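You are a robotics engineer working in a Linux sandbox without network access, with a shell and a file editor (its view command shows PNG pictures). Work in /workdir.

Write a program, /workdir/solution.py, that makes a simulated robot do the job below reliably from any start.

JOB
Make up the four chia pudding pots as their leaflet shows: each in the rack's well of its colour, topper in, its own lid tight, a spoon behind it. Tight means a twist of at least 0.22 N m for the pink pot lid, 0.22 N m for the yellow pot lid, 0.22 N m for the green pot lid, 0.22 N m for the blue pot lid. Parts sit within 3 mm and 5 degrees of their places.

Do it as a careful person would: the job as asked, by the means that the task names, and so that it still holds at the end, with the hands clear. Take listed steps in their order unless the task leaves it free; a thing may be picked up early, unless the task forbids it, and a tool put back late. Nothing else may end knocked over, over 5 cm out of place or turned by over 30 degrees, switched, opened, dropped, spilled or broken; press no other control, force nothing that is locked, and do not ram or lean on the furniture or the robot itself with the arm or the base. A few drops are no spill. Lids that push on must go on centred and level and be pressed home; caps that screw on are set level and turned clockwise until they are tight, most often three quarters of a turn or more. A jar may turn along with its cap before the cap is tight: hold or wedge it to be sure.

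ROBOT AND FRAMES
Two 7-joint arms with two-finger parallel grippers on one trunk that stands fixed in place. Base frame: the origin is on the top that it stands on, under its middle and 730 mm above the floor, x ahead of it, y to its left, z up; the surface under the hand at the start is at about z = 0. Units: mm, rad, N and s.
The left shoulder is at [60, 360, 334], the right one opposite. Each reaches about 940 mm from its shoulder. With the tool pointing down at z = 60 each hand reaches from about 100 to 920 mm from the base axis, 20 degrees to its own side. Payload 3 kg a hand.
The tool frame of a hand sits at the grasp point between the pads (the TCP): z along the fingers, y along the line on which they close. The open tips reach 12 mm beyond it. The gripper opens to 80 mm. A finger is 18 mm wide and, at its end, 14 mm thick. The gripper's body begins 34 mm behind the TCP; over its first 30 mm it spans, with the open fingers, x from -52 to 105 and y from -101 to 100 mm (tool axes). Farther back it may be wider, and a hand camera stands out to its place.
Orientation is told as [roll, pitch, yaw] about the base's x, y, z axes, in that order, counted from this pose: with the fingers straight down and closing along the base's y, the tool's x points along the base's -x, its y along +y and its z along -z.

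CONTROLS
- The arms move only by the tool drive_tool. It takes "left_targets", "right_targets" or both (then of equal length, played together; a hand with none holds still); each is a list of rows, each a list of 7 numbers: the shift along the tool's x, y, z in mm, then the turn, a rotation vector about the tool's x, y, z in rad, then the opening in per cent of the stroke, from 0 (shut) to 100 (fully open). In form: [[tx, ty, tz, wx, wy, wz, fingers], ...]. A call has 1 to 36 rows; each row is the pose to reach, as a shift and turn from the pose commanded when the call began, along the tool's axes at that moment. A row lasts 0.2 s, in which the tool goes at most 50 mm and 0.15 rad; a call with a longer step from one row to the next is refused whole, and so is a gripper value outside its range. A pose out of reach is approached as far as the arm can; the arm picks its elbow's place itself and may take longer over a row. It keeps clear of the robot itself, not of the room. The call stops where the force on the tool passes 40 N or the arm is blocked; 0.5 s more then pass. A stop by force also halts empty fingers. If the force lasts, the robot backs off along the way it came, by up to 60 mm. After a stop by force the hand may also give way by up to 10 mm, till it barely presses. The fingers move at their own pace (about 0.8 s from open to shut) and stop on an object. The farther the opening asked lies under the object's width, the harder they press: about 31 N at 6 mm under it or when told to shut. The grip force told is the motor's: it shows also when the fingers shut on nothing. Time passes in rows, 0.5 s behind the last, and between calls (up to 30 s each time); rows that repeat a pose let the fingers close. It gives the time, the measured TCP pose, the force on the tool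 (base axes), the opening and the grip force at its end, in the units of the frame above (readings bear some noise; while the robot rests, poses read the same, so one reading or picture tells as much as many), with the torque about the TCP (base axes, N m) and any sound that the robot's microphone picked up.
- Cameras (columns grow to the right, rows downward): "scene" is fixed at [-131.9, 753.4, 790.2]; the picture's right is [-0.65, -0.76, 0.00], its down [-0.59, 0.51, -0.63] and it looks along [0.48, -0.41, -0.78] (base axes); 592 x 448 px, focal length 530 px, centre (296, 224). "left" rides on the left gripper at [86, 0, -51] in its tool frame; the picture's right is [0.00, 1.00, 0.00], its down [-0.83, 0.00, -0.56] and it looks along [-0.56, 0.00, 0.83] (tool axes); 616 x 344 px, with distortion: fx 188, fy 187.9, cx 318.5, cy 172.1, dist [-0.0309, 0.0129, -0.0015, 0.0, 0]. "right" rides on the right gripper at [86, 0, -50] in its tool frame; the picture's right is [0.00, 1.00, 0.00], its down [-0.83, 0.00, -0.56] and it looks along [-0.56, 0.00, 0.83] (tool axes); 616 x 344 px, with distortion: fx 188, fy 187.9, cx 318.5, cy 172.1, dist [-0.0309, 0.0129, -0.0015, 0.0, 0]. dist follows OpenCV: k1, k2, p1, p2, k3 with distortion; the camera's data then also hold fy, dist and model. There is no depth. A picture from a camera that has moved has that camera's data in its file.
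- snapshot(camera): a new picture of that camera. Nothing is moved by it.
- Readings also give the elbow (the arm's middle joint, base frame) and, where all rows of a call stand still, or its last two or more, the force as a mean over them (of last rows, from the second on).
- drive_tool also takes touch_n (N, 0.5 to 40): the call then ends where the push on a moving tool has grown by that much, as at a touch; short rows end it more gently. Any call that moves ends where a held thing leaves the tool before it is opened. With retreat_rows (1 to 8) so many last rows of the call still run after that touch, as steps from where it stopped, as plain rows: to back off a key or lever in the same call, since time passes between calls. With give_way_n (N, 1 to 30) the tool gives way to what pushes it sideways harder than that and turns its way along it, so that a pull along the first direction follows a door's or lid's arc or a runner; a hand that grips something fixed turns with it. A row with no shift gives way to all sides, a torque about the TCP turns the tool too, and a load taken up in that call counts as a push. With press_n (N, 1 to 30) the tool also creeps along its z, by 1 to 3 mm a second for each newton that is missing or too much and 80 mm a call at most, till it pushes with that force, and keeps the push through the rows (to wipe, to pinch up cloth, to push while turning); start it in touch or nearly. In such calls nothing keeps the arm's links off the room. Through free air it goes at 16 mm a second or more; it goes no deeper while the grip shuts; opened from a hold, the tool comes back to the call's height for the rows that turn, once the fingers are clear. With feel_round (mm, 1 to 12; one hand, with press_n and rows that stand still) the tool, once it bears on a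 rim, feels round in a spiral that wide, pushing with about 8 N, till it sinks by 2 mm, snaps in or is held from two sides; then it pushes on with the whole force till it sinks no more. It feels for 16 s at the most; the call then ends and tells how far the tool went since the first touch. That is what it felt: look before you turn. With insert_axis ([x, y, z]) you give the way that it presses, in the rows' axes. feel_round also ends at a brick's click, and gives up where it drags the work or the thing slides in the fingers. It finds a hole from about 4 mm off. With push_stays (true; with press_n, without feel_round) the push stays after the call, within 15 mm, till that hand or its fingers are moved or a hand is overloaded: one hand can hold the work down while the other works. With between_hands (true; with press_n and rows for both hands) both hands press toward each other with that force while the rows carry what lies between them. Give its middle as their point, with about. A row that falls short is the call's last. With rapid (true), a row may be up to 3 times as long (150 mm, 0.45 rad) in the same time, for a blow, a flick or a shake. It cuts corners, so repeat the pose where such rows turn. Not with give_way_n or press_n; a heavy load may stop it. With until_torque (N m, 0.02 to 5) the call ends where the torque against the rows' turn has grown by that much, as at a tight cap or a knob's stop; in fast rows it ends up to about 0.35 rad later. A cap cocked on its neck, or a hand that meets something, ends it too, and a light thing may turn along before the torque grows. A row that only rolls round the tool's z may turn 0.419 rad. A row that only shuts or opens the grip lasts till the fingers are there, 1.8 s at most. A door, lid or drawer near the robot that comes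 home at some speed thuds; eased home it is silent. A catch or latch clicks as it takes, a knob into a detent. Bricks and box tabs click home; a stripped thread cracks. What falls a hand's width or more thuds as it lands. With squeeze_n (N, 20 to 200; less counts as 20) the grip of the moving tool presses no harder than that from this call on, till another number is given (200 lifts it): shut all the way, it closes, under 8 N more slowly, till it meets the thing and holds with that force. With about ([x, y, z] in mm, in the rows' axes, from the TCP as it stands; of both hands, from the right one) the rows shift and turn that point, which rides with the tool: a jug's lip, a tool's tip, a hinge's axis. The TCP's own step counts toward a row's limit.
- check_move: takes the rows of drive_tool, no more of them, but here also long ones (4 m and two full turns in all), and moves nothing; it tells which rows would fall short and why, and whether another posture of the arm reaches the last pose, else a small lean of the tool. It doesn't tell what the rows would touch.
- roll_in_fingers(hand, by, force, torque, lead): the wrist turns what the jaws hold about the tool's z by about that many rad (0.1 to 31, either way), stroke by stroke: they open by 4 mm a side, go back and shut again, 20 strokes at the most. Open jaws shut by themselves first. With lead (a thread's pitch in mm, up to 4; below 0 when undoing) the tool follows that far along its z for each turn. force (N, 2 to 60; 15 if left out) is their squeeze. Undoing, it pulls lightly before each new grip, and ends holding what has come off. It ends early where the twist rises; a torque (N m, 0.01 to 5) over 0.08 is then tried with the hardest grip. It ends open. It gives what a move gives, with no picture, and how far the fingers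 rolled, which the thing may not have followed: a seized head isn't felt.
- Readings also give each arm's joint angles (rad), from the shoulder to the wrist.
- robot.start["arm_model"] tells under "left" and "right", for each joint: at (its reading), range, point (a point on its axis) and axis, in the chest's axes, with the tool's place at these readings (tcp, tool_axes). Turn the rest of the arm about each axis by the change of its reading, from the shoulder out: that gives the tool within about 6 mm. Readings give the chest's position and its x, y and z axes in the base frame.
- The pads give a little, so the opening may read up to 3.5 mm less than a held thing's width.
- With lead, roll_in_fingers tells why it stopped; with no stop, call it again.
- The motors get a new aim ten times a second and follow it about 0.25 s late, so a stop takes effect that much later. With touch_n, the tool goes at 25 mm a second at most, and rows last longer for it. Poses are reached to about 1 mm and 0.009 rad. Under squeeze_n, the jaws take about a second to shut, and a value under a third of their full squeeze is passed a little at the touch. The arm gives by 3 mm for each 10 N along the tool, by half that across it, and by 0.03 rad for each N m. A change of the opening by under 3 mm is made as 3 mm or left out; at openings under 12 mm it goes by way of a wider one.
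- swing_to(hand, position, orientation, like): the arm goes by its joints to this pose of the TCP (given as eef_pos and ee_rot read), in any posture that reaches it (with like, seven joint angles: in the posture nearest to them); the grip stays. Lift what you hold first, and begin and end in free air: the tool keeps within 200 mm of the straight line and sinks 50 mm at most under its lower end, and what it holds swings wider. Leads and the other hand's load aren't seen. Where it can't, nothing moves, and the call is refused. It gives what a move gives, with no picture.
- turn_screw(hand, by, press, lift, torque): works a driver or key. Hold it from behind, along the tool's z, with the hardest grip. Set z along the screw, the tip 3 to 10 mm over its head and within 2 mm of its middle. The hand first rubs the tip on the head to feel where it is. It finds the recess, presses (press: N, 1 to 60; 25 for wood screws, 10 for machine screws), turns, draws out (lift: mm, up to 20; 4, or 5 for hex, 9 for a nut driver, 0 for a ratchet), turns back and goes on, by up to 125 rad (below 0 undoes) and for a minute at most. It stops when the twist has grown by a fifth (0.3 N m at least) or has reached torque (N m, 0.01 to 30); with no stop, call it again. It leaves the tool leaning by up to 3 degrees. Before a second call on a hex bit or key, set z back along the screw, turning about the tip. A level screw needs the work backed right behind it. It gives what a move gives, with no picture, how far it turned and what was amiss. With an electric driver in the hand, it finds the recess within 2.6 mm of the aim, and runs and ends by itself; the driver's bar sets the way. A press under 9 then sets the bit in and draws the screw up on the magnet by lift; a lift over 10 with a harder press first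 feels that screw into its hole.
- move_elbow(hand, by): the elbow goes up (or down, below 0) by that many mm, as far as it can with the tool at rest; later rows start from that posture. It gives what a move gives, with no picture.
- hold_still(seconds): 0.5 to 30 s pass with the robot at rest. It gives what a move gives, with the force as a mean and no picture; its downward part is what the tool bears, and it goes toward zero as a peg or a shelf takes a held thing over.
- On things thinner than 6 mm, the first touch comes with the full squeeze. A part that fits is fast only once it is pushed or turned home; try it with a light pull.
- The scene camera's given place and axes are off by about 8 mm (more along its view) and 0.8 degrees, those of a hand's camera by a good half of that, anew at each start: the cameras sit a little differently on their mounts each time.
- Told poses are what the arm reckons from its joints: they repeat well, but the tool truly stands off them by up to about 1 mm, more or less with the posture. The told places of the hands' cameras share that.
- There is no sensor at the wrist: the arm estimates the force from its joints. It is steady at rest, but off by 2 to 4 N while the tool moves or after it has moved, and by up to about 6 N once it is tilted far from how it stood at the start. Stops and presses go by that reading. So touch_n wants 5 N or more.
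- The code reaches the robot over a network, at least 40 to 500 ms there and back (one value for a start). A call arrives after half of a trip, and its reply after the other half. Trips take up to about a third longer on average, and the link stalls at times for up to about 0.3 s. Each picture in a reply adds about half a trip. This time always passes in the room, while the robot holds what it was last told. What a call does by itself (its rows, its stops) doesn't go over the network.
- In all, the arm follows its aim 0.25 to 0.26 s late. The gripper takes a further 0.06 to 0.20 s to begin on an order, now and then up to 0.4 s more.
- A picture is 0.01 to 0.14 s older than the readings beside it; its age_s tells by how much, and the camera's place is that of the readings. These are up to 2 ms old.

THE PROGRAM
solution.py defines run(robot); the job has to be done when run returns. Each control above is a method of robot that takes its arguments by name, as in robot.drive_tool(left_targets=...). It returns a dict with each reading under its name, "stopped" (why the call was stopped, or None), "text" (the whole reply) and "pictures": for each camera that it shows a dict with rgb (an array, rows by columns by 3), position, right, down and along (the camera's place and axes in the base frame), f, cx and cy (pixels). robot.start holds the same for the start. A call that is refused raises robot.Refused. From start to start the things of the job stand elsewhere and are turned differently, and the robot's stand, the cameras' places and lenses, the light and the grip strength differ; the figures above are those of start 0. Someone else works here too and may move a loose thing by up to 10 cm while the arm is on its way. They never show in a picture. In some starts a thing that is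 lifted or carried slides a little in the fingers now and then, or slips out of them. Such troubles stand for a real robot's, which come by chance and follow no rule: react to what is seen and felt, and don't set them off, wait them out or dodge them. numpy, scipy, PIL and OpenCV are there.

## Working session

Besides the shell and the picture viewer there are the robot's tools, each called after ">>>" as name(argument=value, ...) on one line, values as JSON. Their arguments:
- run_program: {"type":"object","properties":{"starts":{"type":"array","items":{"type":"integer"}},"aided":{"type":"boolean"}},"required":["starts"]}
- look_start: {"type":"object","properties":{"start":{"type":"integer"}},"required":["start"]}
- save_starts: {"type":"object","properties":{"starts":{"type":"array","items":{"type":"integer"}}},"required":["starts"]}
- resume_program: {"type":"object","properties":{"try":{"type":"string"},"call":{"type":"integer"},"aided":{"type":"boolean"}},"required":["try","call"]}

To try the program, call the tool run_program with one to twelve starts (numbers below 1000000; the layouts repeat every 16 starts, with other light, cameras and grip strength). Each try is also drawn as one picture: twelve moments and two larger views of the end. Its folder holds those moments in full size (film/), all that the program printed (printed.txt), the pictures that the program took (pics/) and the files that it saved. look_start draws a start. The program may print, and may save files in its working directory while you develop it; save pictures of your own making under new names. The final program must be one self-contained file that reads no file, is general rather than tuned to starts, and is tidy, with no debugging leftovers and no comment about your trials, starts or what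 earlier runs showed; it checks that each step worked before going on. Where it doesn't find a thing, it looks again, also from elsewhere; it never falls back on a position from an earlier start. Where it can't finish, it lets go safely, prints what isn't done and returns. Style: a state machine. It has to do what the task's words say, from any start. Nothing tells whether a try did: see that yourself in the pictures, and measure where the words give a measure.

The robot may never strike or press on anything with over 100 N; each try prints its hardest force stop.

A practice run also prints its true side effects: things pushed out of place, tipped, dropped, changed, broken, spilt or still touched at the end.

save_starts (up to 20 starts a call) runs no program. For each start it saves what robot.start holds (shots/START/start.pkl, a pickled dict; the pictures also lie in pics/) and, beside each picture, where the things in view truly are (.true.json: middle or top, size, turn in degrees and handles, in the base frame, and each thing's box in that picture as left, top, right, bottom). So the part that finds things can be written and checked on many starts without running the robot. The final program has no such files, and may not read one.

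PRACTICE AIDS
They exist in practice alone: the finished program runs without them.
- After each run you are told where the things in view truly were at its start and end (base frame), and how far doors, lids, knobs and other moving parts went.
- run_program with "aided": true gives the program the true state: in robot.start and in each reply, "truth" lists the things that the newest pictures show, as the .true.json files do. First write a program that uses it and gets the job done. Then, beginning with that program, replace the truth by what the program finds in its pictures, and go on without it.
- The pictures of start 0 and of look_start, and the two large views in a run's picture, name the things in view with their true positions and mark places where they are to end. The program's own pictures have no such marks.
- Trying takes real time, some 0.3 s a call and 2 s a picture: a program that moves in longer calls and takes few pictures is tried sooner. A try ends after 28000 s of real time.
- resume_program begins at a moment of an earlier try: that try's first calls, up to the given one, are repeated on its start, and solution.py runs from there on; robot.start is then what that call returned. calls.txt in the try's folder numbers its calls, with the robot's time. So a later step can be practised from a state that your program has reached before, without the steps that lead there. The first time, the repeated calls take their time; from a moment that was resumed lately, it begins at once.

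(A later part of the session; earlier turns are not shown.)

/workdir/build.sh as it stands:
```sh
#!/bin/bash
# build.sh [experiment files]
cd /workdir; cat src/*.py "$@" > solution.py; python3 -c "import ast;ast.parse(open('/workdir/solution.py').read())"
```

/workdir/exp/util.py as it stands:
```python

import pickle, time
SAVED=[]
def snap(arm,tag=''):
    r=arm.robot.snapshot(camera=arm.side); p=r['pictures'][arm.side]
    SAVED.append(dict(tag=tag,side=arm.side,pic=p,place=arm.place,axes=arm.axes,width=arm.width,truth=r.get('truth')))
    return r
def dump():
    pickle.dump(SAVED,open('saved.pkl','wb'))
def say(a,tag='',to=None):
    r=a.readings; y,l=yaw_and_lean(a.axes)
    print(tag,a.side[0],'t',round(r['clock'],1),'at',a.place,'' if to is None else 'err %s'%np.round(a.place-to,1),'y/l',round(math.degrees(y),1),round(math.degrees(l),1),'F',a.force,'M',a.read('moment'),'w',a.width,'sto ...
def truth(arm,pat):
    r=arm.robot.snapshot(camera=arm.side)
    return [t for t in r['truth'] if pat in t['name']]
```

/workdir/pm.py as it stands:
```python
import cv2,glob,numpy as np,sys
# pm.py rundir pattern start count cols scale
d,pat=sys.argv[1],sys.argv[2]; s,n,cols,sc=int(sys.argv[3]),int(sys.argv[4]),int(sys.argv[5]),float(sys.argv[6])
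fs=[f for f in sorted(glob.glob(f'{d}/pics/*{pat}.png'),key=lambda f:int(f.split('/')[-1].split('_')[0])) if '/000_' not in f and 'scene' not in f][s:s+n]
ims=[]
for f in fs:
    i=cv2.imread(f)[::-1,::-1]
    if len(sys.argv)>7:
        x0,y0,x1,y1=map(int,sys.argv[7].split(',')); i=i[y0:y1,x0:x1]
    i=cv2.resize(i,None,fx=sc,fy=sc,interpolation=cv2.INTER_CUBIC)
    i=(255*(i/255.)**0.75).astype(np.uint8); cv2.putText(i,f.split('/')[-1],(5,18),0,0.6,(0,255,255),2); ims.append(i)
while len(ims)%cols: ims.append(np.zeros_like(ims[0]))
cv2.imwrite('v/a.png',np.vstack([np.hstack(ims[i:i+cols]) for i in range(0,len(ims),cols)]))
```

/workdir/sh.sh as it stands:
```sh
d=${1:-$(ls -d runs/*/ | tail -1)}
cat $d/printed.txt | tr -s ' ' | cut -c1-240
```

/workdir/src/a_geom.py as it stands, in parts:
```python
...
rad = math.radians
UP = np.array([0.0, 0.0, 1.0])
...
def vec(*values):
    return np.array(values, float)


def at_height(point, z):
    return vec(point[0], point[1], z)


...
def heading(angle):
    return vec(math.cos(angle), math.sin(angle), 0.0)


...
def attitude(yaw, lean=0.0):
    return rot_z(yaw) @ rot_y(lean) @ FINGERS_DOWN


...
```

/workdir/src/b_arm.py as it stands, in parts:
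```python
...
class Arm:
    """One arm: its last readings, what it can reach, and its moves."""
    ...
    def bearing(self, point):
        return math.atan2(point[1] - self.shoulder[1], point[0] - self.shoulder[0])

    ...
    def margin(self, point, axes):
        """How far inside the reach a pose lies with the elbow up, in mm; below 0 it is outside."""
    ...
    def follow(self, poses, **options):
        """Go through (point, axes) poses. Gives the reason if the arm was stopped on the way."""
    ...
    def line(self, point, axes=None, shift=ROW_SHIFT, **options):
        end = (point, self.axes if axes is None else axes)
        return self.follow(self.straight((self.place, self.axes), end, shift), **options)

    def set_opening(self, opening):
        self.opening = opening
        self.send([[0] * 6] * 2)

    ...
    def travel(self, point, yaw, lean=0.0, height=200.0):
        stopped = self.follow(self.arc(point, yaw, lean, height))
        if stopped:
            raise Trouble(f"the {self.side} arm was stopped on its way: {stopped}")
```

>>> run_program(starts=[0], aided=true)

```text
start 0: the program ran to its end; ended at 101 s after 77 calls; force stops 0; side effects: cp spoon1 is still touched; picture: runs/014_start0/film.png
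truly, at the start (base frame, mm): white pot rack middle [323.0, 250.0, 20.0], turned -90.0 degrees; pink pudding pot middle [370.0, -64.0, 39.0], turned -104.0 degrees; bamboo spoon middle [471.0, 319.0, 20.0], turned 90.0 degrees; yellow pudding pot middle [442.0, 415.0, 39.0], turned -78.0 degrees; granola topper middle [213.0, 480.0, 13.0], turned -117.0 degrees; bamboo spoon middle [471.0, 273.0, 20.0], turned 90.0 degrees; green pudding pot middle [310.0, 547.0, 39.0], turned 106.0 degrees; strawberry topper middle [345.0, 470.0, 13.0], turned -93.0 degrees; bamboo spoon middle [471.0, 227.0, 20.0], turned 90.0 degrees; blue pudding pot middle [429.0, 97.0, 39.0], turned -107.0 degrees; granola topper middle [323.0, 11.0, 13.0], turned -89.0 degrees; bamboo spoon middle [471.0, 181.0, 20.0], turned 90.0 degrees; pink pot lid middle [100.0, 504.0, 14.0], turned -139.0 degrees; green pot lid middle [506.0, -87.0, 14.0], turned 72.0 degrees; blue pot lid middle [460.0, 560.0, 14.0], turned -71.0 degrees; grey spoon comb middle [455.0, 250.0, 10.0], turned -90.0 degrees
truly, at the end (base frame, mm): white pot rack middle [324.0, 251.0, 20.0], turned -90.0 degrees; pink pudding pot middle [370.0, -64.0, 39.0], turned -104.0 degrees; strawberry topper middle [281.0, -59.0, 13.0], turned 85.0 degrees; bamboo spoon middle [470.0, 320.0, 20.0], turned 90.0 degrees; yellow pudding pot middle [442.0, 415.0, 39.0], turned -78.0 degrees; granola topper middle [213.0, 480.0, 13.0], turned -117.0 degrees; bamboo spoon middle [364.0, 291.0, 110.0], turned -90.0 degrees; green pudding pot middle [310.0, 547.0, 39.0], turned 106.0 degrees; strawberry topper middle [345.0, 470.0, 13.0], turned -93.0 degrees; bamboo spoon middle [471.0, 228.0, 20.0], turned 90.0 degrees; blue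 pudding pot middle [429.0, 97.0, 39.0], turned -107.0 degrees; granola topper middle [323.0, 11.0, 13.0], turned -89.0 degrees; bamboo spoon middle [471.0, 182.0, 20.0], turned 90.0 degrees; pink pot lid middle [100.0, 504.0, 14.0], turned -139.0 degrees; yellow pot lid middle [153.0, 148.0, 14.0], turned -113.0 degrees; green pot lid middle [506.0, -87.0, 14.0], turned 72.0 degrees
75 -3.17]
 l t 37.5 at [364.6 292.5 105.2] err [ 0.6 -0.5 -0.3] y/l 179.9 -55.1 F [ 1.1 -0.3  3.3] M [-0.11 -0.29  0.04] w 6.9 stop None m 42 q [ 0.81  0.44 -0.65  2.33  0.32  1.47 -3.28]
 r t 41.8 at [385.2 156.8 260. ]  y/l 84.5 -22.8 F [ 1.  -1.6 -1.9] M [0.33 0.03 0.14] w 79.9 stop None m 128 q [ 0.82  0.14  0.18  2.2   0.35  0.47 -0.77]
0,0 [ 0.1 -0.2  0.9] l t 46.5 at [363.7 292.2  88.8] err [-0.3 -0.8 -8.7] y/l -180.0 -54.5 F [0.8 1.3 4.8] M [-0.29 -0.36  0.12] w 6.9 stop None m 41 q [ 0.82  0.48 -0.65  2.33  0.35  1.43 -3.3 ]
1.5,0 [-0.1  0.   0.3] l t 53.3 at [365.3 292.5  97.1] err [ 1.3 -0.5 -0.4] y/l -180.0 -55.0 F [0.9 0.9 3. ] M [-0.06  0.09  0.17] w 6.9 stop stopped in row 4 (left hand): the force on the tool changed  m 42 q [ 0.82  0.46 -0.65  2.32  0.33  1.46 -3.28]
3,0 [-0.1 -0.3  0.1] l t 59.6 at [367.4 292.7  98.8] err [ 3.4 -0.3  1.3] y/l 180.0 -55.0 F [2.  1.  5.4] M [-0.22 -0.09  0.19] w 6.9 stop stopped in row 3 (left hand): the force on the tool changed  m 42 q [ 0.81  0.46 -0.64  2.31  0.33  1.46 -3.28]
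-1.5,0 [ 0.1  0.2 -1. ] l t 65.7 at [362.3 292.3  98.8] err [-1.7 -0.7  1.3] y/l 179.9 -55.3 F [1.6 0.8 4.3] M [-0.05 -0.16  0.2 ] w 6.9 stop stopped in row 3 (left hand): the force on the tool changed  m 42 q [ 0.8   0.45 -0.64  2.33  0.32  1.46 -3.28]
-3,0 [ 0.4  0.2 -0.6] l t 71.9 at [360.6 292.   98.8] err [-3.4 -1.   1.3] y/l 179.9 -55.3 F [2.1 0.8 4.1] M [-0.03 -0.24  0.15] w 6.9 stop stopped in row 3 (left hand): the force on the tool changed  m 42 q [ 0.8   0.44 -0.63  2.34  0.32  1.45 -3.28]
0,1.5 [-0.2  0.6  0.2] l t 78.2 at [364.3 295.   98.7] err [0.3 2.  1.2] y/l 179.8 -55.3 F [1.8 0.1 3.6] M [-0.16 -0.17  0.06] w 6.9 stop stopped in row 3 (left hand): the force on the tool changed  m 41 q [ 0.78  0.45 -0.62  2.32  0.31  1.46 -3.28]
0,3 [-0.2 -0.3 -0.2] l t 84.5 at [364.2 296.3  98.7] err [0.2 3.3 1.2] y/l 179.9 -55.3 F [1.9 1.2 3.6] M [-0.16 -0.14  0.27] w 6.9 stop stopped in row 3 (left hand): the force on the tool changed  m 41 q [ 0.78  0.45 -0.62  2.33  0.31  1.46 -3.28]
0,-1.5 [-0.9 -0.6 -0.1] l t 90.9 at [364.2 291.6  88.6] err [ 0.2 -1.4 -8.9] y/l 179.9 -55.0 F [0.6 0.7 4. ] M [ 0.16 -0.35  0.22] w 6.9 stop None m 41 q [ 0.76  0.47 -0.59  2.32  0.33  1.43 -3.28]
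0,-3 [ 0.3  0.2 -0.4] l t 97.9 at [363.9 290.3  94.9] err [-0.1 -2.7 -2.6] y/l -179.9 -54.9 F [1.1 0.1 5. ] M [-0.06 -0.13  0.11] w 6.9 stop stopped in row 4 (left hand): the force on the tool changed  m 42 q [ 0.76  0.45 -0.59  2.33  0.31  1.44 -3.26]
```

```bash
cd /workdir; bash sh.sh | head -9; python3 pm.py runs/014_start0 "" 0 12 3 1.0
```

```text
 l t 5.7 at [532. 272.9 110.2] y/l 0.3 35.3 F [1.5 0.1 2.3] M [-0.26 -0.01 0.1 ] w 25.8 stop None m 123 q [-0.02 0.49 0.18 1.98 0.02 1.29 0.16]
 l t 8.7 at [486.2 273.2 43.8] y/l -0.3 34.9 F [0.9 1.8 2. ] M [-0.32 0.04 0.19] w 25.8 stop None m 145 q [-0.01 0.53 0.18 2.14 0.01 1.08 0.15]
 l t 11.4 at [469.1 272.7 19.8] err [ 0.1 -0.3 0.3] y/l 0.3 35.3 F [1.9 0.6 2.2] M [-0.18 0.04 0.26] w 25.8 stop None m 151 q [-0. 0.56 0.17 2.18 0.01 1.01 0.16]
 l t 13.6 at [469.3 272.8 20.1] y/l 0.3 35.3 F [2. 0.6 2.5] M [-0.17 0.04 0.26] w 6.9 stop None m 151 q [-0. 0.56 0.17 2.18 0.01 1.01 0.16]
 l t 15.9 at [468.3 272.7 59.7] y/l 0.2 35.0 F [0.2 1.6 1.7] M [-0.25 -0.1 -0.02] w 6.9 stop None m 144 q [-0.01 0.46 0.18 2.21 0.02 1.08 0.17]
 l t 18.8 at [450. 293.9 249.6] y/l -0.0 34.8 F [0.4 0.2 1.4] M [-0.1 -0.01 -0.08] w 6.9 stop None m 104 q [-0.05 0.02 0.18 2.23 0.08 1.49 0.1 ]
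 l t 29.0 at [449.7 293. 249.7] y/l -179.8 35.3 F [-0.7 0.3 -1.7] M [-0.13 -0.11 0.03] w 6.9 stop None m 2 q [ 0.13 -0.44 -0.17 2.94 -1.16 0.05 -2.05]
 l t 32.6 at [400.1 292.9 221.3] y/l -180.0 -55.1 F [0.5 1. 2.9] M [-0.14 -0.1 0.22] w 6.9 stop None m 44 q [ 0.83 0.24 -0.73 2.19 0.19 1.75 -3.17]
 l t 37.5 at [364.6 292.5 105.2] err [ 0.6 -0.5 -0.3] y/l 179.9 -55.1 F [ 1.1 -0.3 3.3] M [-0.11 -0.29 0.04] w 6.9 stop None m 42 q [ 0.81 0.44 -0.65 2.33 0.32 1.47 -3.28]
```

View /workdir/v/a.png

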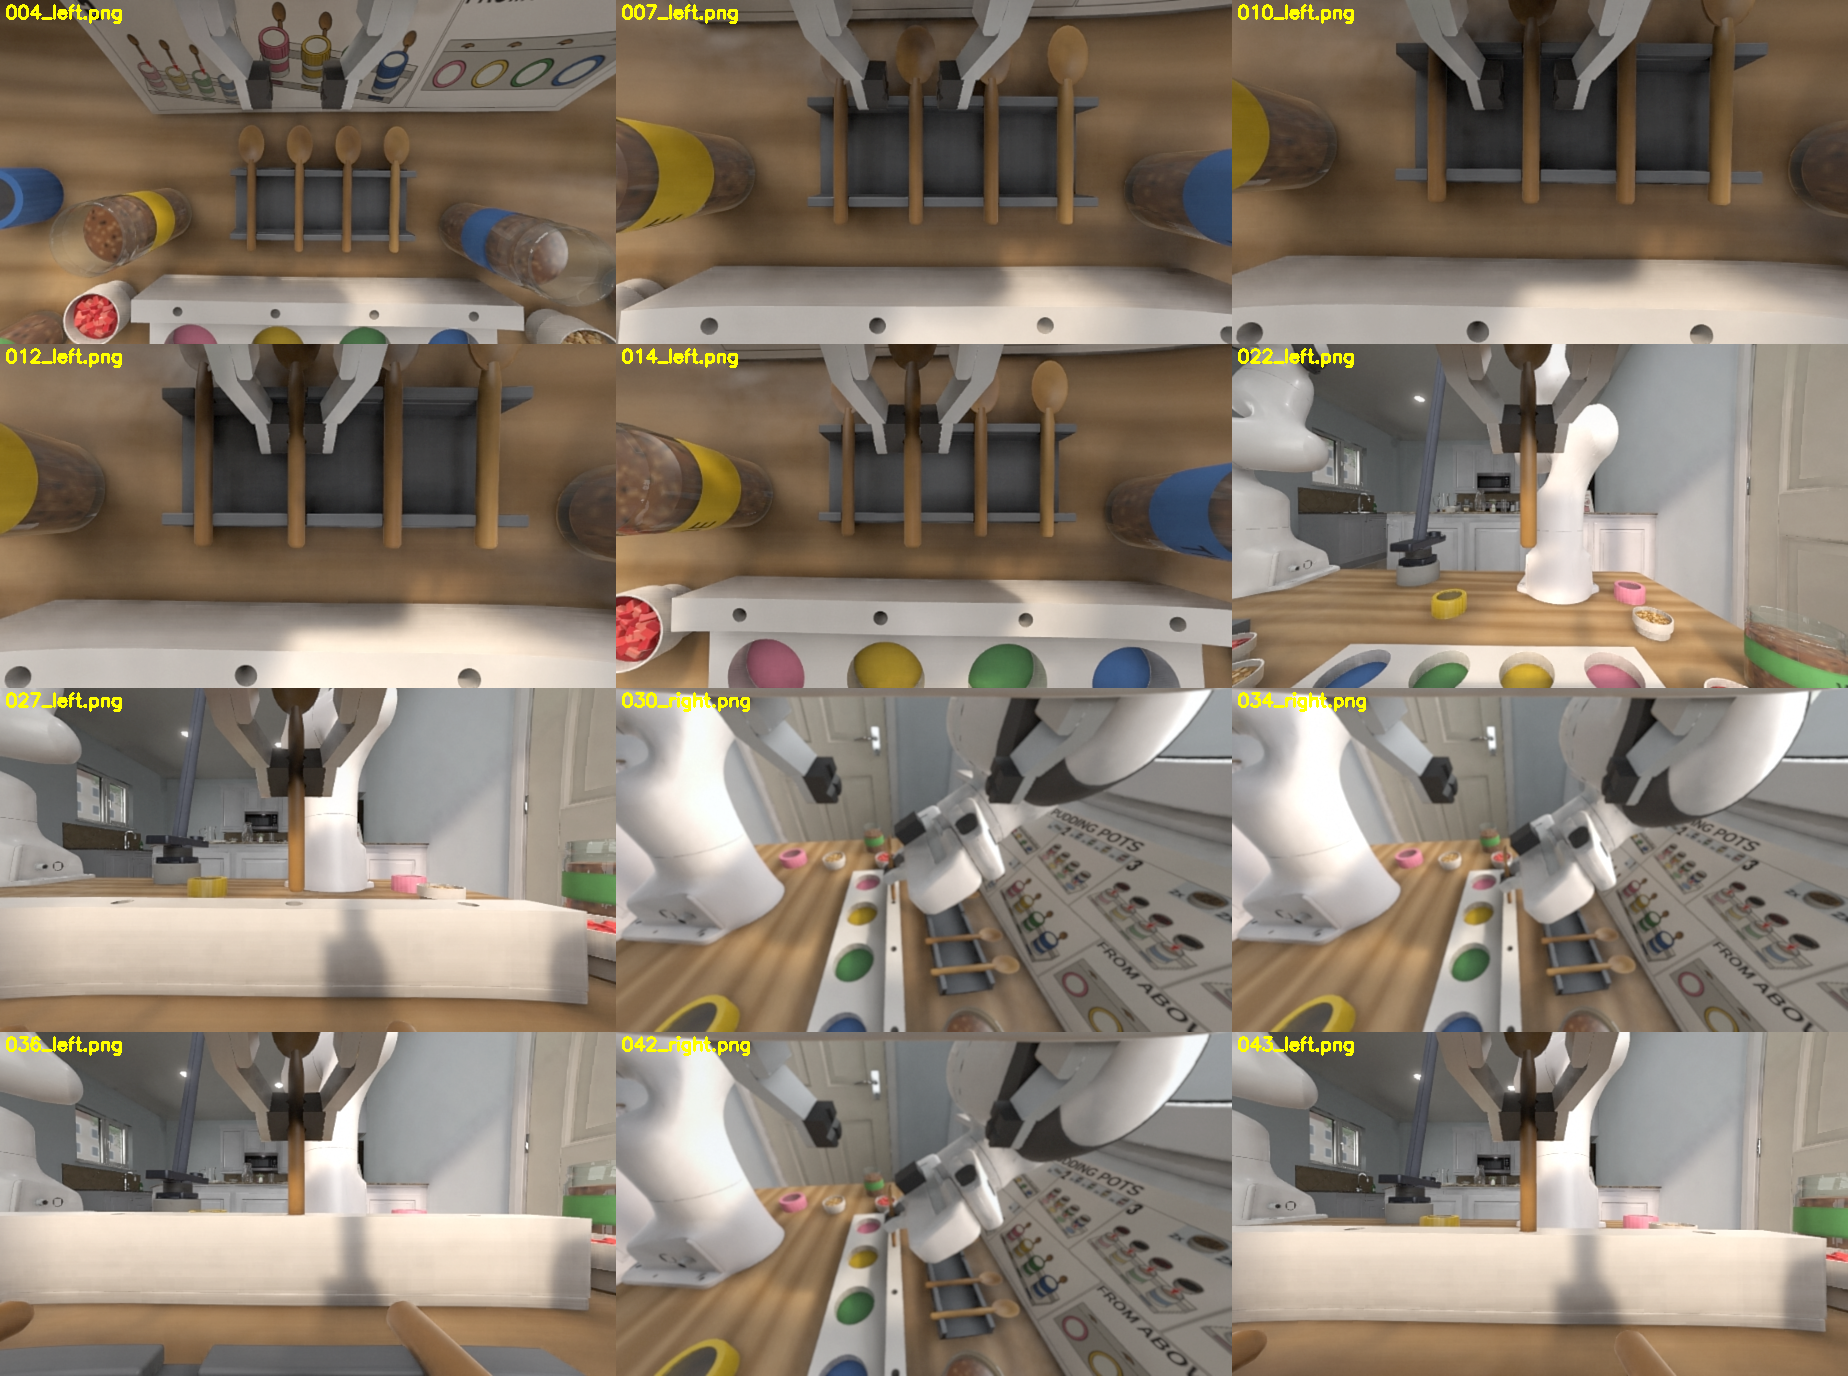

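```bash
cd /workdir; sed -n 20,34p runs/014_start0/calls.txt | cut -c1-150; cat > exp/e3.py <<'E'
def run(robot):
    R,L=Arm(robot,'left'),Arm(robot,'right')
    R.opening=0
    L.travel(L.shoulder*[1,1,0]+400*heading(rad(20))+400*UP,rad(20),0,380)
    ax=R.axes; p=R.place
    R.line(p-5*UP,ax,2,touch_n=5); say(R); snap(R,'in')
    print(truth(R,'spoon'))
    R.set_opening(34); say(R); snap(R,'rel'); print([t for t in truth(R,'spoon') if t['centre'][2]>30])
    p=R.place
    R.line(p-45*ax[:,2],ax); say(R); snap(R,'back')
    R.line(R.place+110*UP,ax); say(R); snap(R,'back')
    hole=vec(364,292.3,40)
    t=[t for t in truth(R,'spoon') if t['centre'][2]>30]; print(t)
    top=t[0]['centre'][2]+59.5
    R.opening=22
    R.travel(at_height(hole,top+40),rad(-90),rad(0),220); say(R); snap(R,'above')
    L.travel(vec(300,120,170),math.pi/2,-rad(35),250); say(L); snap(L,'side')
    g=at_height(hole,top-12)
    R.line(g+25*UP); R.line(g,None,8,touch_n=6); say(R,'',g); snap(R,'around'); snap(L,'side')
    R.set_opening(0); say(R); snap(R,'held'); snap(L,'side')
    print([t for t in truth(R,'spoon') if t['centre'][2]>30])
    p=R.place
    for k in range(1,5):
        R.follow([(p,attitude(rad(-90+45*k-45+j*7.5))) for j in range(1,7)]); say(R,'',p)
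    snap(R,'turned'); snap(L,'side')
    print([t for t in truth(R,'spoon') if t['centre'][2]>30])
    R.line(R.place-10*UP,None,2,touch_n=7); say(R)
    print([t for t in truth(R,'spoon') if t['centre'][2]>30])
    R.set_opening(22); R.line(R.place+50*UP); snap(R,'done'); snap(L,'side')
    print([t for t in truth(R,'spoon') if t['centre'][2]>30])
    dump()
E
./build.sh exp/util.py exp/e3.py
```

```text
20 37.5 s drive_tool
21 37.9 s snapshot
22 41.8 s drive_tool
23 42.2 s snapshot
24 43.5 s drive_tool
25 44.6 s drive_tool
26 46.5 s drive_tool
27 47.0 s snapshot
28 47.6 s snapshot
29 49.5 s drive_tool
30 50.5 s drive_tool
31 51.6 s drive_tool
32 53.3 s drive_tool
33 53.7 s snapshot
34 54.3 s snapshot
```

>>> resume_program(try="runs/014_start0", call=26, aided=true)

```text
start 0: the program ran to its end; ended at 93 s after 38 calls; force stops 0; side effects: none; picture: runs/015_start0/film.png
truly, at the start (base frame, mm): white pot rack middle [323.0, 250.0, 20.0], turned -90.0 degrees; pink pudding pot middle [370.0, -64.0, 39.0], turned -104.0 degrees; bamboo spoon middle [471.0, 319.0, 20.0], turned 90.0 degrees; yellow pudding pot middle [442.0, 415.0, 39.0], turned -78.0 degrees; granola topper middle [213.0, 480.0, 13.0], turned -117.0 degrees; bamboo spoon middle [471.0, 273.0, 20.0], turned 90.0 degrees; green pudding pot middle [310.0, 547.0, 39.0], turned 106.0 degrees; strawberry topper middle [345.0, 470.0, 13.0], turned -93.0 degrees; bamboo spoon middle [471.0, 227.0, 20.0], turned 90.0 degrees; blue pudding pot middle [429.0, 97.0, 39.0], turned -107.0 degrees; granola topper middle [323.0, 11.0, 13.0], turned -89.0 degrees; bamboo spoon middle [471.0, 181.0, 20.0], turned 90.0 degrees; pink pot lid middle [100.0, 504.0, 14.0],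 turned -139.0 degrees; green pot lid middle [506.0, -87.0, 14.0], turned 72.0 degrees; blue pot lid middle [460.0, 560.0, 14.0], turned -71.0 degrees; grey spoon comb middle [455.0, 250.0, 10.0], turned -90.0 degrees
truly, at the end (base frame, mm): white pot rack middle [321.0, 249.0, 20.0], turned -90.0 degrees; pink pudding pot middle [370.0, -64.0, 39.0], turned -104.0 degrees; bamboo spoon middle [470.0, 320.0, 20.0], turned 90.0 degrees; yellow pudding pot middle [442.0, 415.0, 39.0], turned -78.0 degrees; granola topper middle [213.0, 480.0, 13.0], turned -117.0 degrees; bamboo spoon middle [363.0, 292.0, 66.0], turned 90.0 degrees; green pudding pot middle [310.0, 547.0, 39.0], turned 106.0 degrees; strawberry topper middle [345.0, 470.0, 13.0], turned -93.0 degrees; bamboo spoon middle [471.0, 228.0, 20.0], turned 90.0 degrees; blue pudding pot middle [429.0, 97.0, 39.0], turned -107.0 degrees; granola topper middle [323.0, 11.0, 13.0], turned -89.0 degrees; bamboo spoon middle [471.0, 182.0, 20.0], turned 90.0 degrees; pink pot lid middle [100.0, 504.0, 14.0], turned -139.0 degrees; yellow pot lid middle [153.0, 148.0, 14.0], turned -113.0 degrees; green pot lid middle [506.0, -87.0, 14.0], turned 72.0 degrees; blue pot lid middle [460.0, 560.0, 14.0], turned -71.0 degrees
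M [-0.19 -0.07 -0.01] w 33.9 stop None m 42 q [ 0.72  0.48 -0.59  2.2   0.3   1.52 -3.26]
 l t 56.9 at [400.1 293.2 219.8]  y/l -180.0 -54.4 F [1.2 1.2 2.3] M [-0.25  0.04  0.13] w 33.9 stop None m 44 q [ 0.73  0.21 -0.62  2.2   0.18  1.73 -3.14]
[{'name': 'bamboo spoon', 'centre': [365.0, 294.0, 66.0], 'size': [23.0, 7.0, 119.0], 'yaw': -90.0, 'tilt': 0, 'foot_top_z': [6.0, 125.0]}]
 l t 63.6 at [363.9 292.3 165.8]  y/l -89.9 -0.0 F [-0.4 -0.1 -0.1] M [-0.19  0.07  0.14] w 21.8 stop None m 18 q [ 0.32 -0.4  -0.13  2.99 -0.09  0.55 -1.29]
 r t 66.4 at [299.8 120.3 171.1]  y/l 90.0 -35.2 F [ 0.7 -0.4 -0.8] M [0.3  0.07 0.22] w 79.9 stop None m 78 q [ 0.91  0.18  0.28  2.39  1.54  0.18 -1.88]
 l t 70.0 at [364.1 291.8 113.2] err [ 0.1 -0.5 -0.3] y/l -89.9 -0.1 F [ 0.2  0.4 -0.6] M [-0.29 -0.08 -0.11] w 21.8 stop None m 15 q [ 0.34 -0.18 -0.14  3.   -0.08  0.32 -1.3 ]
 l t 73.0 at [363.7 292.1 113. ]  y/l -89.9 -0.0 F [ 0.  -0.1 -0.3] M [-0.3   0.05 -0.13] w 5.0 stop None m 15 q [ 0.34 -0.18 -0.14  3.   -0.08  0.32 -1.3 ]
[{'name': 'bamboo spoon', 'centre': [365.0, 294.0, 66.0], 'size': [23.0, 7.0, 119.0], 'yaw': -90.0, 'tilt': 0, 'foot_top_z': [6.0, 125.0]}]
 l t 77.0 at [363.6 291.6 113. ] err [-0.1 -0.5  0. ] y/l -44.8 -0.2 F [-0.9  0.1  0.2] M [-0.28  0.11  0.01] w 5.0 stop None m 14 q [ 0.22 -0.18  0.    3.    0.    0.31 -0.56]
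 l t 79.1 at [363.9 292.7 113. ] err [0.2 0.6 0. ] y/l -0.4 -0.2 F [-0.1  1.3  0.1] M [-0.09  0.12  0.01] w 5.0 stop None m 14 q [ 0.1  -0.18  0.14  3.    0.08  0.31  0.16]
 l t 81.4 at [363.7 292.  113. ] err [ 0.  -0.1  0. ] y/l 45.3 0.3 F [ 0.4  0.4 -1. ] M [-0.25  0.07  0.04] w 5.0 stop None m 16 q [-0.01 -0.18  0.28  3.    0.16  0.33  0.9 ]
 l t 83.5 at [363.7 292.4 113.1] err [0.  0.3 0.1] y/l 90.1 0.0 F [ 1.2 -0.6 -1.4] M [-0.02  0.12  0.  ] w 5.0 stop None m 11 q [-0.13 -0.19  0.42  3.    0.24  0.32  1.63]
[{'name': 'bamboo spoon', 'centre': [363.0, 292.0, 66.0], 'size': [23.0, 7.0, 119.0], 'yaw': 90.0, 'tilt': 1, 'foot_top_z': [6.0, 125.0]}]
 l t 86.8 at [364.  292.3 112.9]  y/l 90.0 0.0 F [-1.1  0.3 -0.5] M [-0.11 -0.06 -0.02] w 5.0 stop stopped in row 3 (left hand): the force on the tool changed  m 11 q [-0.13 -0.19  0.42  3.    0.24  0.32  1.63]
[{'name': 'bamboo spoon', 'centre': [363.0, 292.0, 66.0], 'size': [23.0, 7.0, 119.0], 'yaw': 90.0, 'tilt': 1, 'foot_top_z': [6.0, 125.0]}]
[{'name': 'bamboo spoon', 'centre': [363.0, 292.0, 66.0], 'size': [23.0, 7.0, 119.0], 'yaw': 90.0, 'tilt': 0, 'foot_top_z': [6.0, 125.0]}]
```

```bash
cd /workdir; bash sh.sh | sed "s/'name': 'bamboo spoon', //g; s/'size': [^]]*\], //g; s/, 'box': [^]]*\]//g"; ls runs/015_start0/pics/*.png | wc -l;  python3 pm.py runs/015_start0 "" 0 21 3 1.0
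```

```text
 l t 49.2 at [363.4 292.6 84. ] y/l 179.9 -54.4 F [1.4 0.2 3.9] M [-0.13 -0.23 0.18] w 6.9 stop None m 41 q [ 0.76 0.47 -0.59 2.33 0.33 1.41 -3.28]
[{'centre': [470.0, 320.0, 20.0], 'yaw': 90.0, 'tilt': 90, 'foot_top_z': [16.0, 23.0]}, {'centre': [364.0, 294.0, 85.0], 'yaw': -90.0, '
 l t 52.0 at [363.4 292.6 84.1] y/l 179.9 -54.5 F [1.2 0.9 4.3] M [-0.06 -0.25 0.16] w 33.9 stop None m 41 q [ 0.76 0.47 -0.59 2.33 0.33 1.41 -3.28]
[{'centre': [365.0, 294.0, 66.0], 'yaw': -90.0, 'tilt': 0, 'foot_top_z': [6.0, 125.0]}]
 l t 54.6 at [401.3 292.9 110.5] y/l 180.0 -54.7 F [ 1.1 -0.8 3. ] M [-0.19 -0.07 -0.01] w 33.9 stop None m 42 q [ 0.72 0.48 -0.59 2.2 0.3 1.52 -3.26]
 l t 56.9 at [400.1 293.2 219.8] y/l -180.0 -54.4 F [1.2 1.2 2.3] M [-0.25 0.04 0.13] w 33.9 stop None m 44 q [ 0.73 0.21 -0.62 2.2 0.18 1.73 -3.14]
[{'centre': [365.0, 294.0, 66.0], 'yaw': -90.0, 'tilt': 0, 'foot_top_z': [6.0, 125.0]}]
 l t 63.6 at [363.9 292.3 165.8] y/l -89.9 -0.0 F [-0.4 -0.1 -0.1] M [-0.19 0.07 0.14] w 21.8 stop None m 18 q [ 0.32 -0.4 -0.13 2.99 -0.09 0.55 -1.29]
 r t 66.4 at [299.8 120.3 171.1] y/l 90.0 -35.2 F [ 0.7 -0.4 -0.8] M [0.3 0.07 0.22] w 79.9 stop None m 78 q [ 0.91 0.18 0.28 2.39 1.54 0.18 -1.88]
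 l t 70.0 at [364.1 291.8 113.2] err [ 0.1 -0.5 -0.3] y/l -89.9 -0.1 F [ 0.2 0.4 -0.6] M [-0.29 -0.08 -0.11] w 21.8 stop None m 15 q [ 0.34 -0.18 -0.14 3. -0.08 0.32 -1.3 ]
 l t 73.0 at [363.7 292.1 113. ] y/l -89.9 -0.0 F [ 0. -0.1 -0.3] M [-0.3 0.05 -0.13] w 5.0 stop None m 15 q [ 0.34 -0.18 -0.14 3. -0.08 0.32 -1.3 ]
[{'centre': [365.0, 294.0, 66.0], 'yaw': -90.0, 'tilt': 0, 'foot_top_z': [6.0, 125.0]}]
 l t 77.0 at [363.6 291.6 113. ] err [-0.1 -0.5 0. ] y/l -44.8 -0.2 F [-0.9 0.1 0.2] M [-0.28 0.11 0.01] w 5.0 stop None m 14 q [ 0.22 -0.18 0. 3. 0. 0.31 -0.56]
 l t 79.1 at [363.9 292.7 113. ] err [0.2 0.6 0. ] y/l -0.4 -0.2 F [-0.1 1.3 0.1] M [-0.09 0.12 0.01] w 5.0 stop None m 14 q [ 0.1 -0.18 0.14 3. 0.08 0.31 0.16]
 l t 81.4 at [363.7 292. 113. ] err [ 0. -0.1 0. ] y/l 45.3 0.3 F [ 0.4 0.4 -1. ] M [-0.25 0.07 0.04] w 5.0 stop None m 16 q [-0.01 -0.18 0.28 3. 0.16 0.33 0.9 ]
 l t 83.5 at [363.7 292.4 113.1] err [0. 0.3 0.1] y/l 90.1 0.0 F [ 1.2 -0.6 -1.4] M [-0.02 0.12 0. ] w 5.0 stop None m 11 q [-0.13 -0.19 0.42 3. 0.24 0.32 1.63]
[{'centre': [363.0, 292.0, 66.0], 'yaw': 90.0, 'tilt': 1, 'foot_top_z': [6.0, 125.0]}]
 l t 86.8 at [364. 292.3 112.9] y/l 90.0 0.0 F [-1.1 0.3 -0.5] M [-0.11 -0.06 -0.02] w 5.0 stop stopped in row 3 (left hand): the force on the tool changed m 11 q [-0.13 -0.19 0.42 3. 0.24 0.32 1.63]
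[{'centre': [363.0, 292.0, 66.0], 'yaw': 90.0, 'tilt': 1, 'foot_top_z': [6.0, 125.0]}]
[{'centre': [363.0, 292.0, 66.0], 'yaw': 90.0, 'tilt': 0, 'foot_top_z': [6.0, 125.0]}]
21
```

```bash
cd /workdir; ls runs/005_start0/pics/*.png runs/008_start0/pics/*.png | xargs -n1 basename | tr '\n' ' '; python3 pm.py runs/005_start0 right 0 15 5 2.4 220,10,380,260
```

```text
000_left.png 000_right.png 000_scene.png 009_right.png 012_right.png 015_left.png 020_right.png 022_right.png 026_right.png 032_right.png 036_right.png 039_left.png 044_right.png 046_right.png 050_right.png 051_left.png 057_right.png 061_right.png 064_left.png 069_right.png 071_right.png 073_right.png 
```

View /workdir/v/a.png

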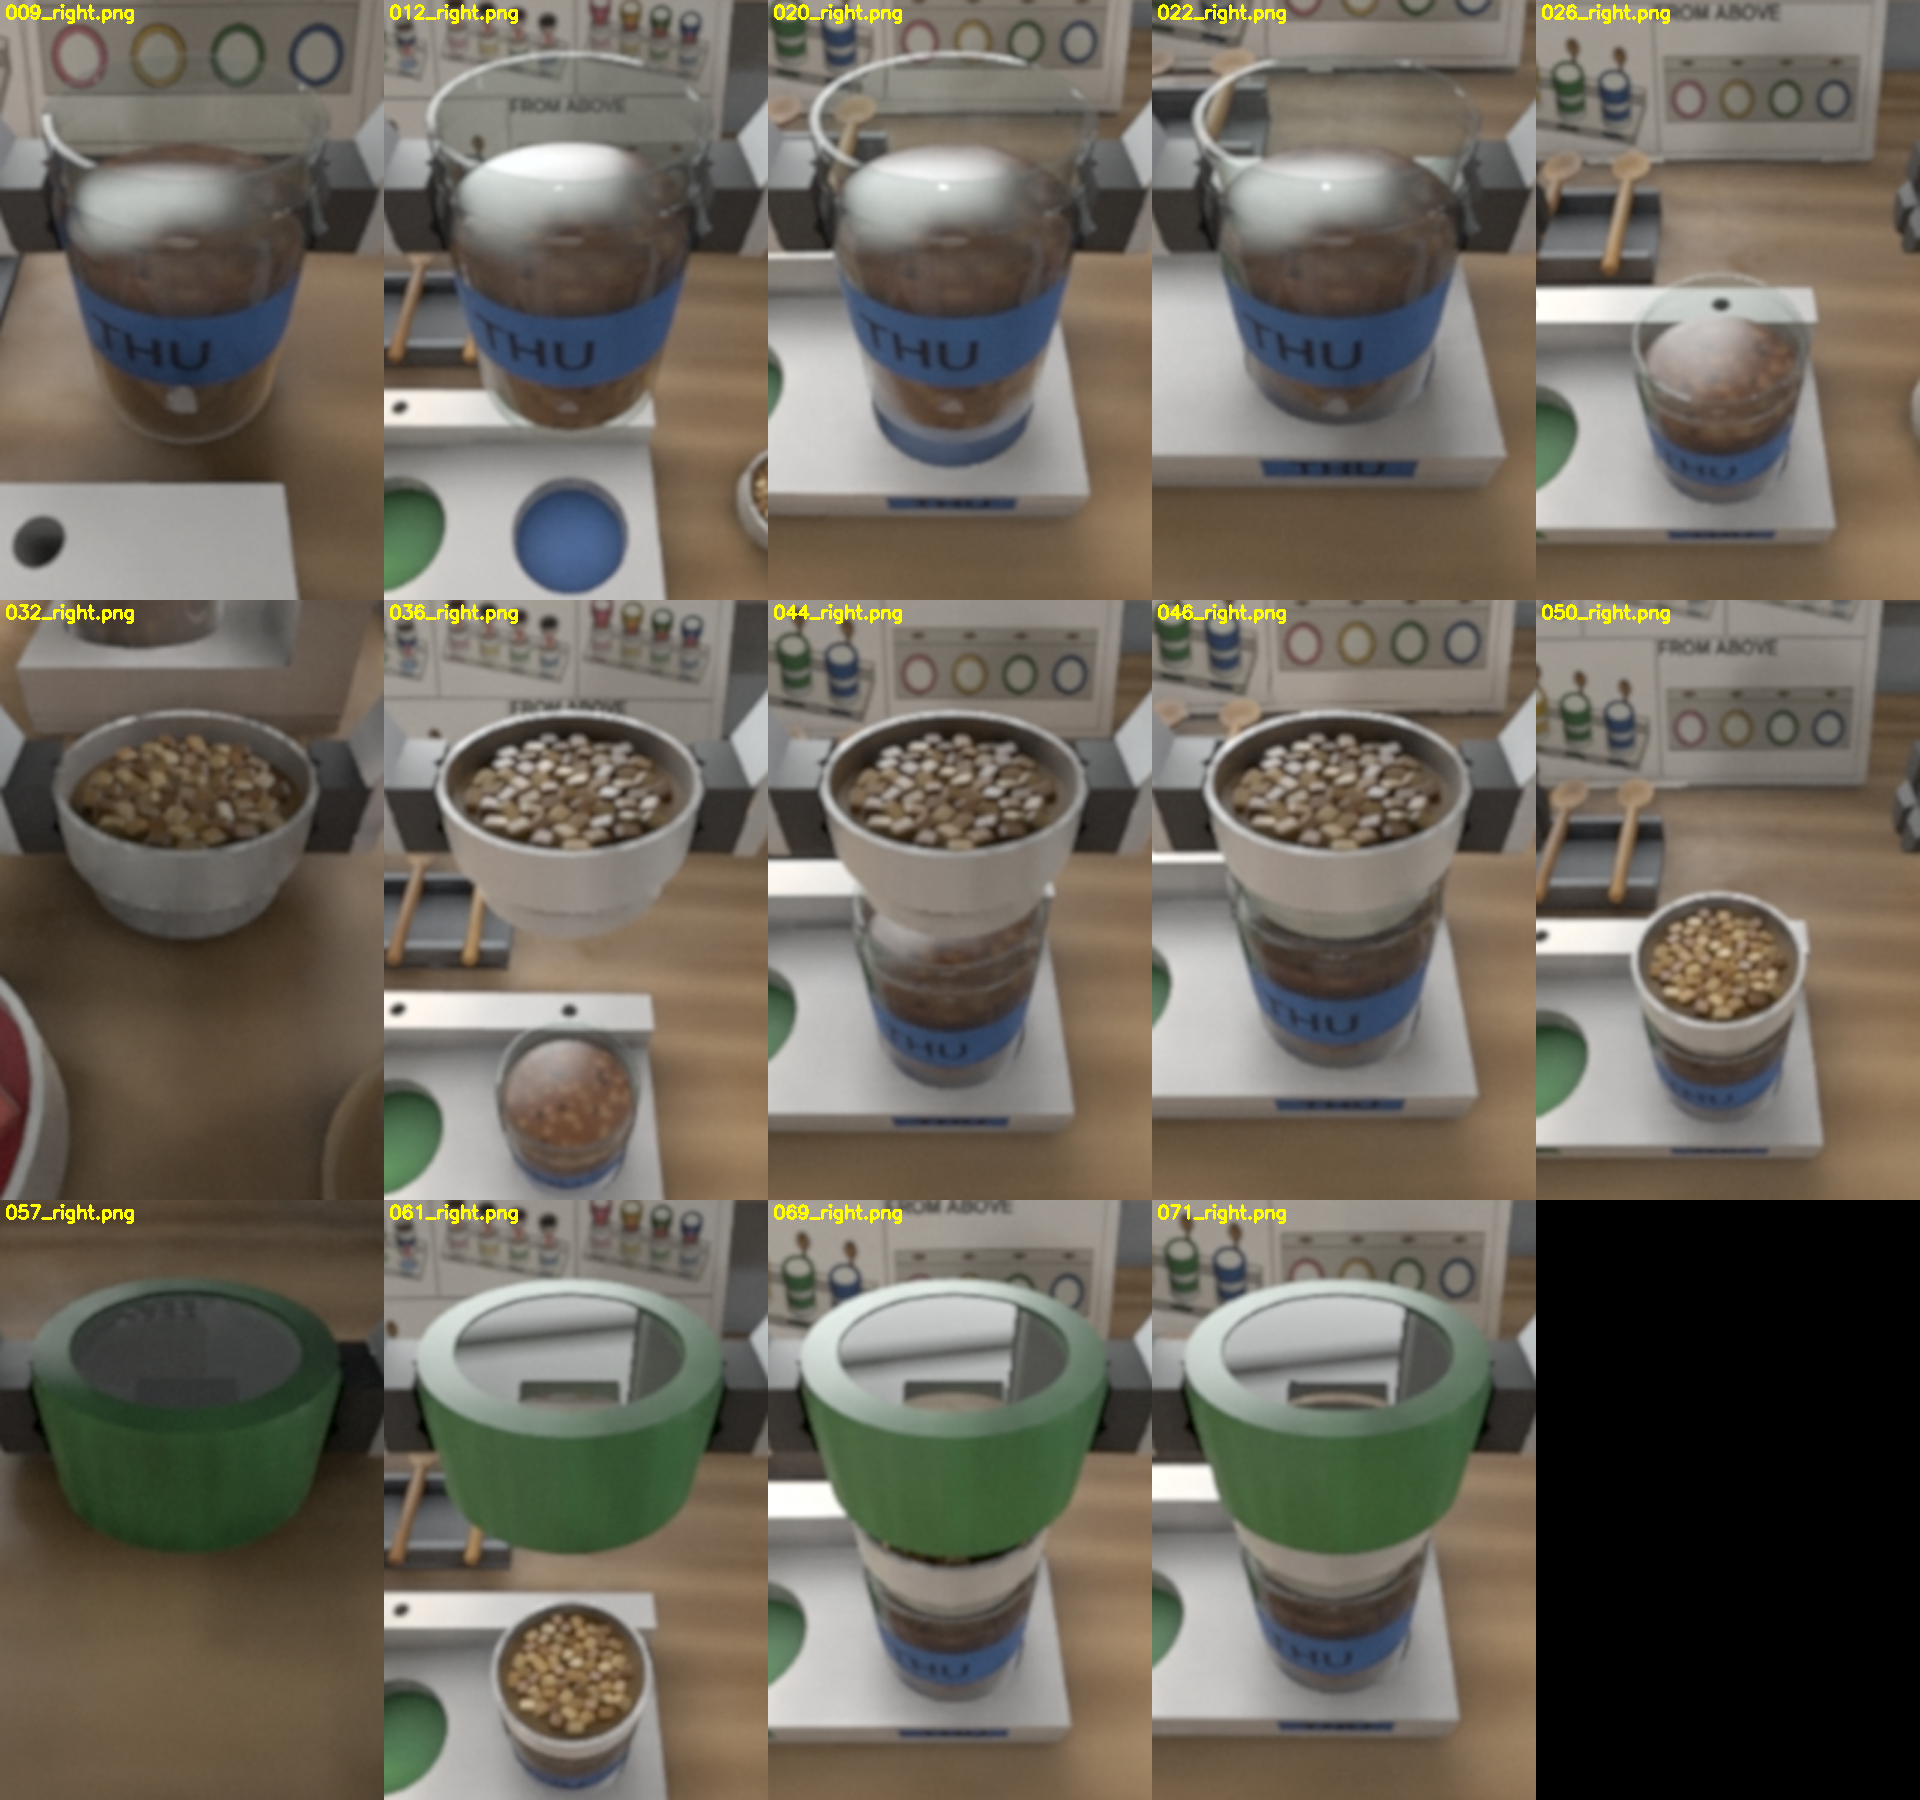

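```bash
cd /workdir; cat > exp/e4.py <<'E'
def park(a):
    b=a.outward*rad(45)
    a.travel(at_height(a.shoulder+300*heading(b),400),b,0,380)
def run(robot):
    L,R=Arm(robot,'left'),Arm(robot,'right')
    for a,o,ys in ((R,L,(-130,130)),(L,R,(520,260))):
        park(o)
        for y in ys:
            a.travel(vec(390,y,340),0,rad(34),340); r=snap(a,'survey')
        rack=vec(*[t for t in r['truth'] if 'rack' in t['name']][0]['centre'])
        best=[]
        for sw in (-90,0,90):
            cands=[]
            for dy in range(-130,131,20):
                for lean in (10,20,30):
                    p=at_height(rack,170)+vec(20,dy,0); yaw=a.bearing(p)+rad(sw-a.outward*25); ax=attitude(yaw,rad(lean))
                    cands.append((min(a.margin(p,ax),25)-abs(dy)*.1-lean*.1,p,yaw,rad(lean)))
            m,p,yaw,lean=max(cands,key=lambda c:c[0])
            a.travel(p,yaw,lean,170); snap(a,'calib'); say(a,'',p)
        a.line(a.place+100*UP)
    dump()
E
./build.sh exp/util.py exp/e4.py
```

```text
(no output)
```

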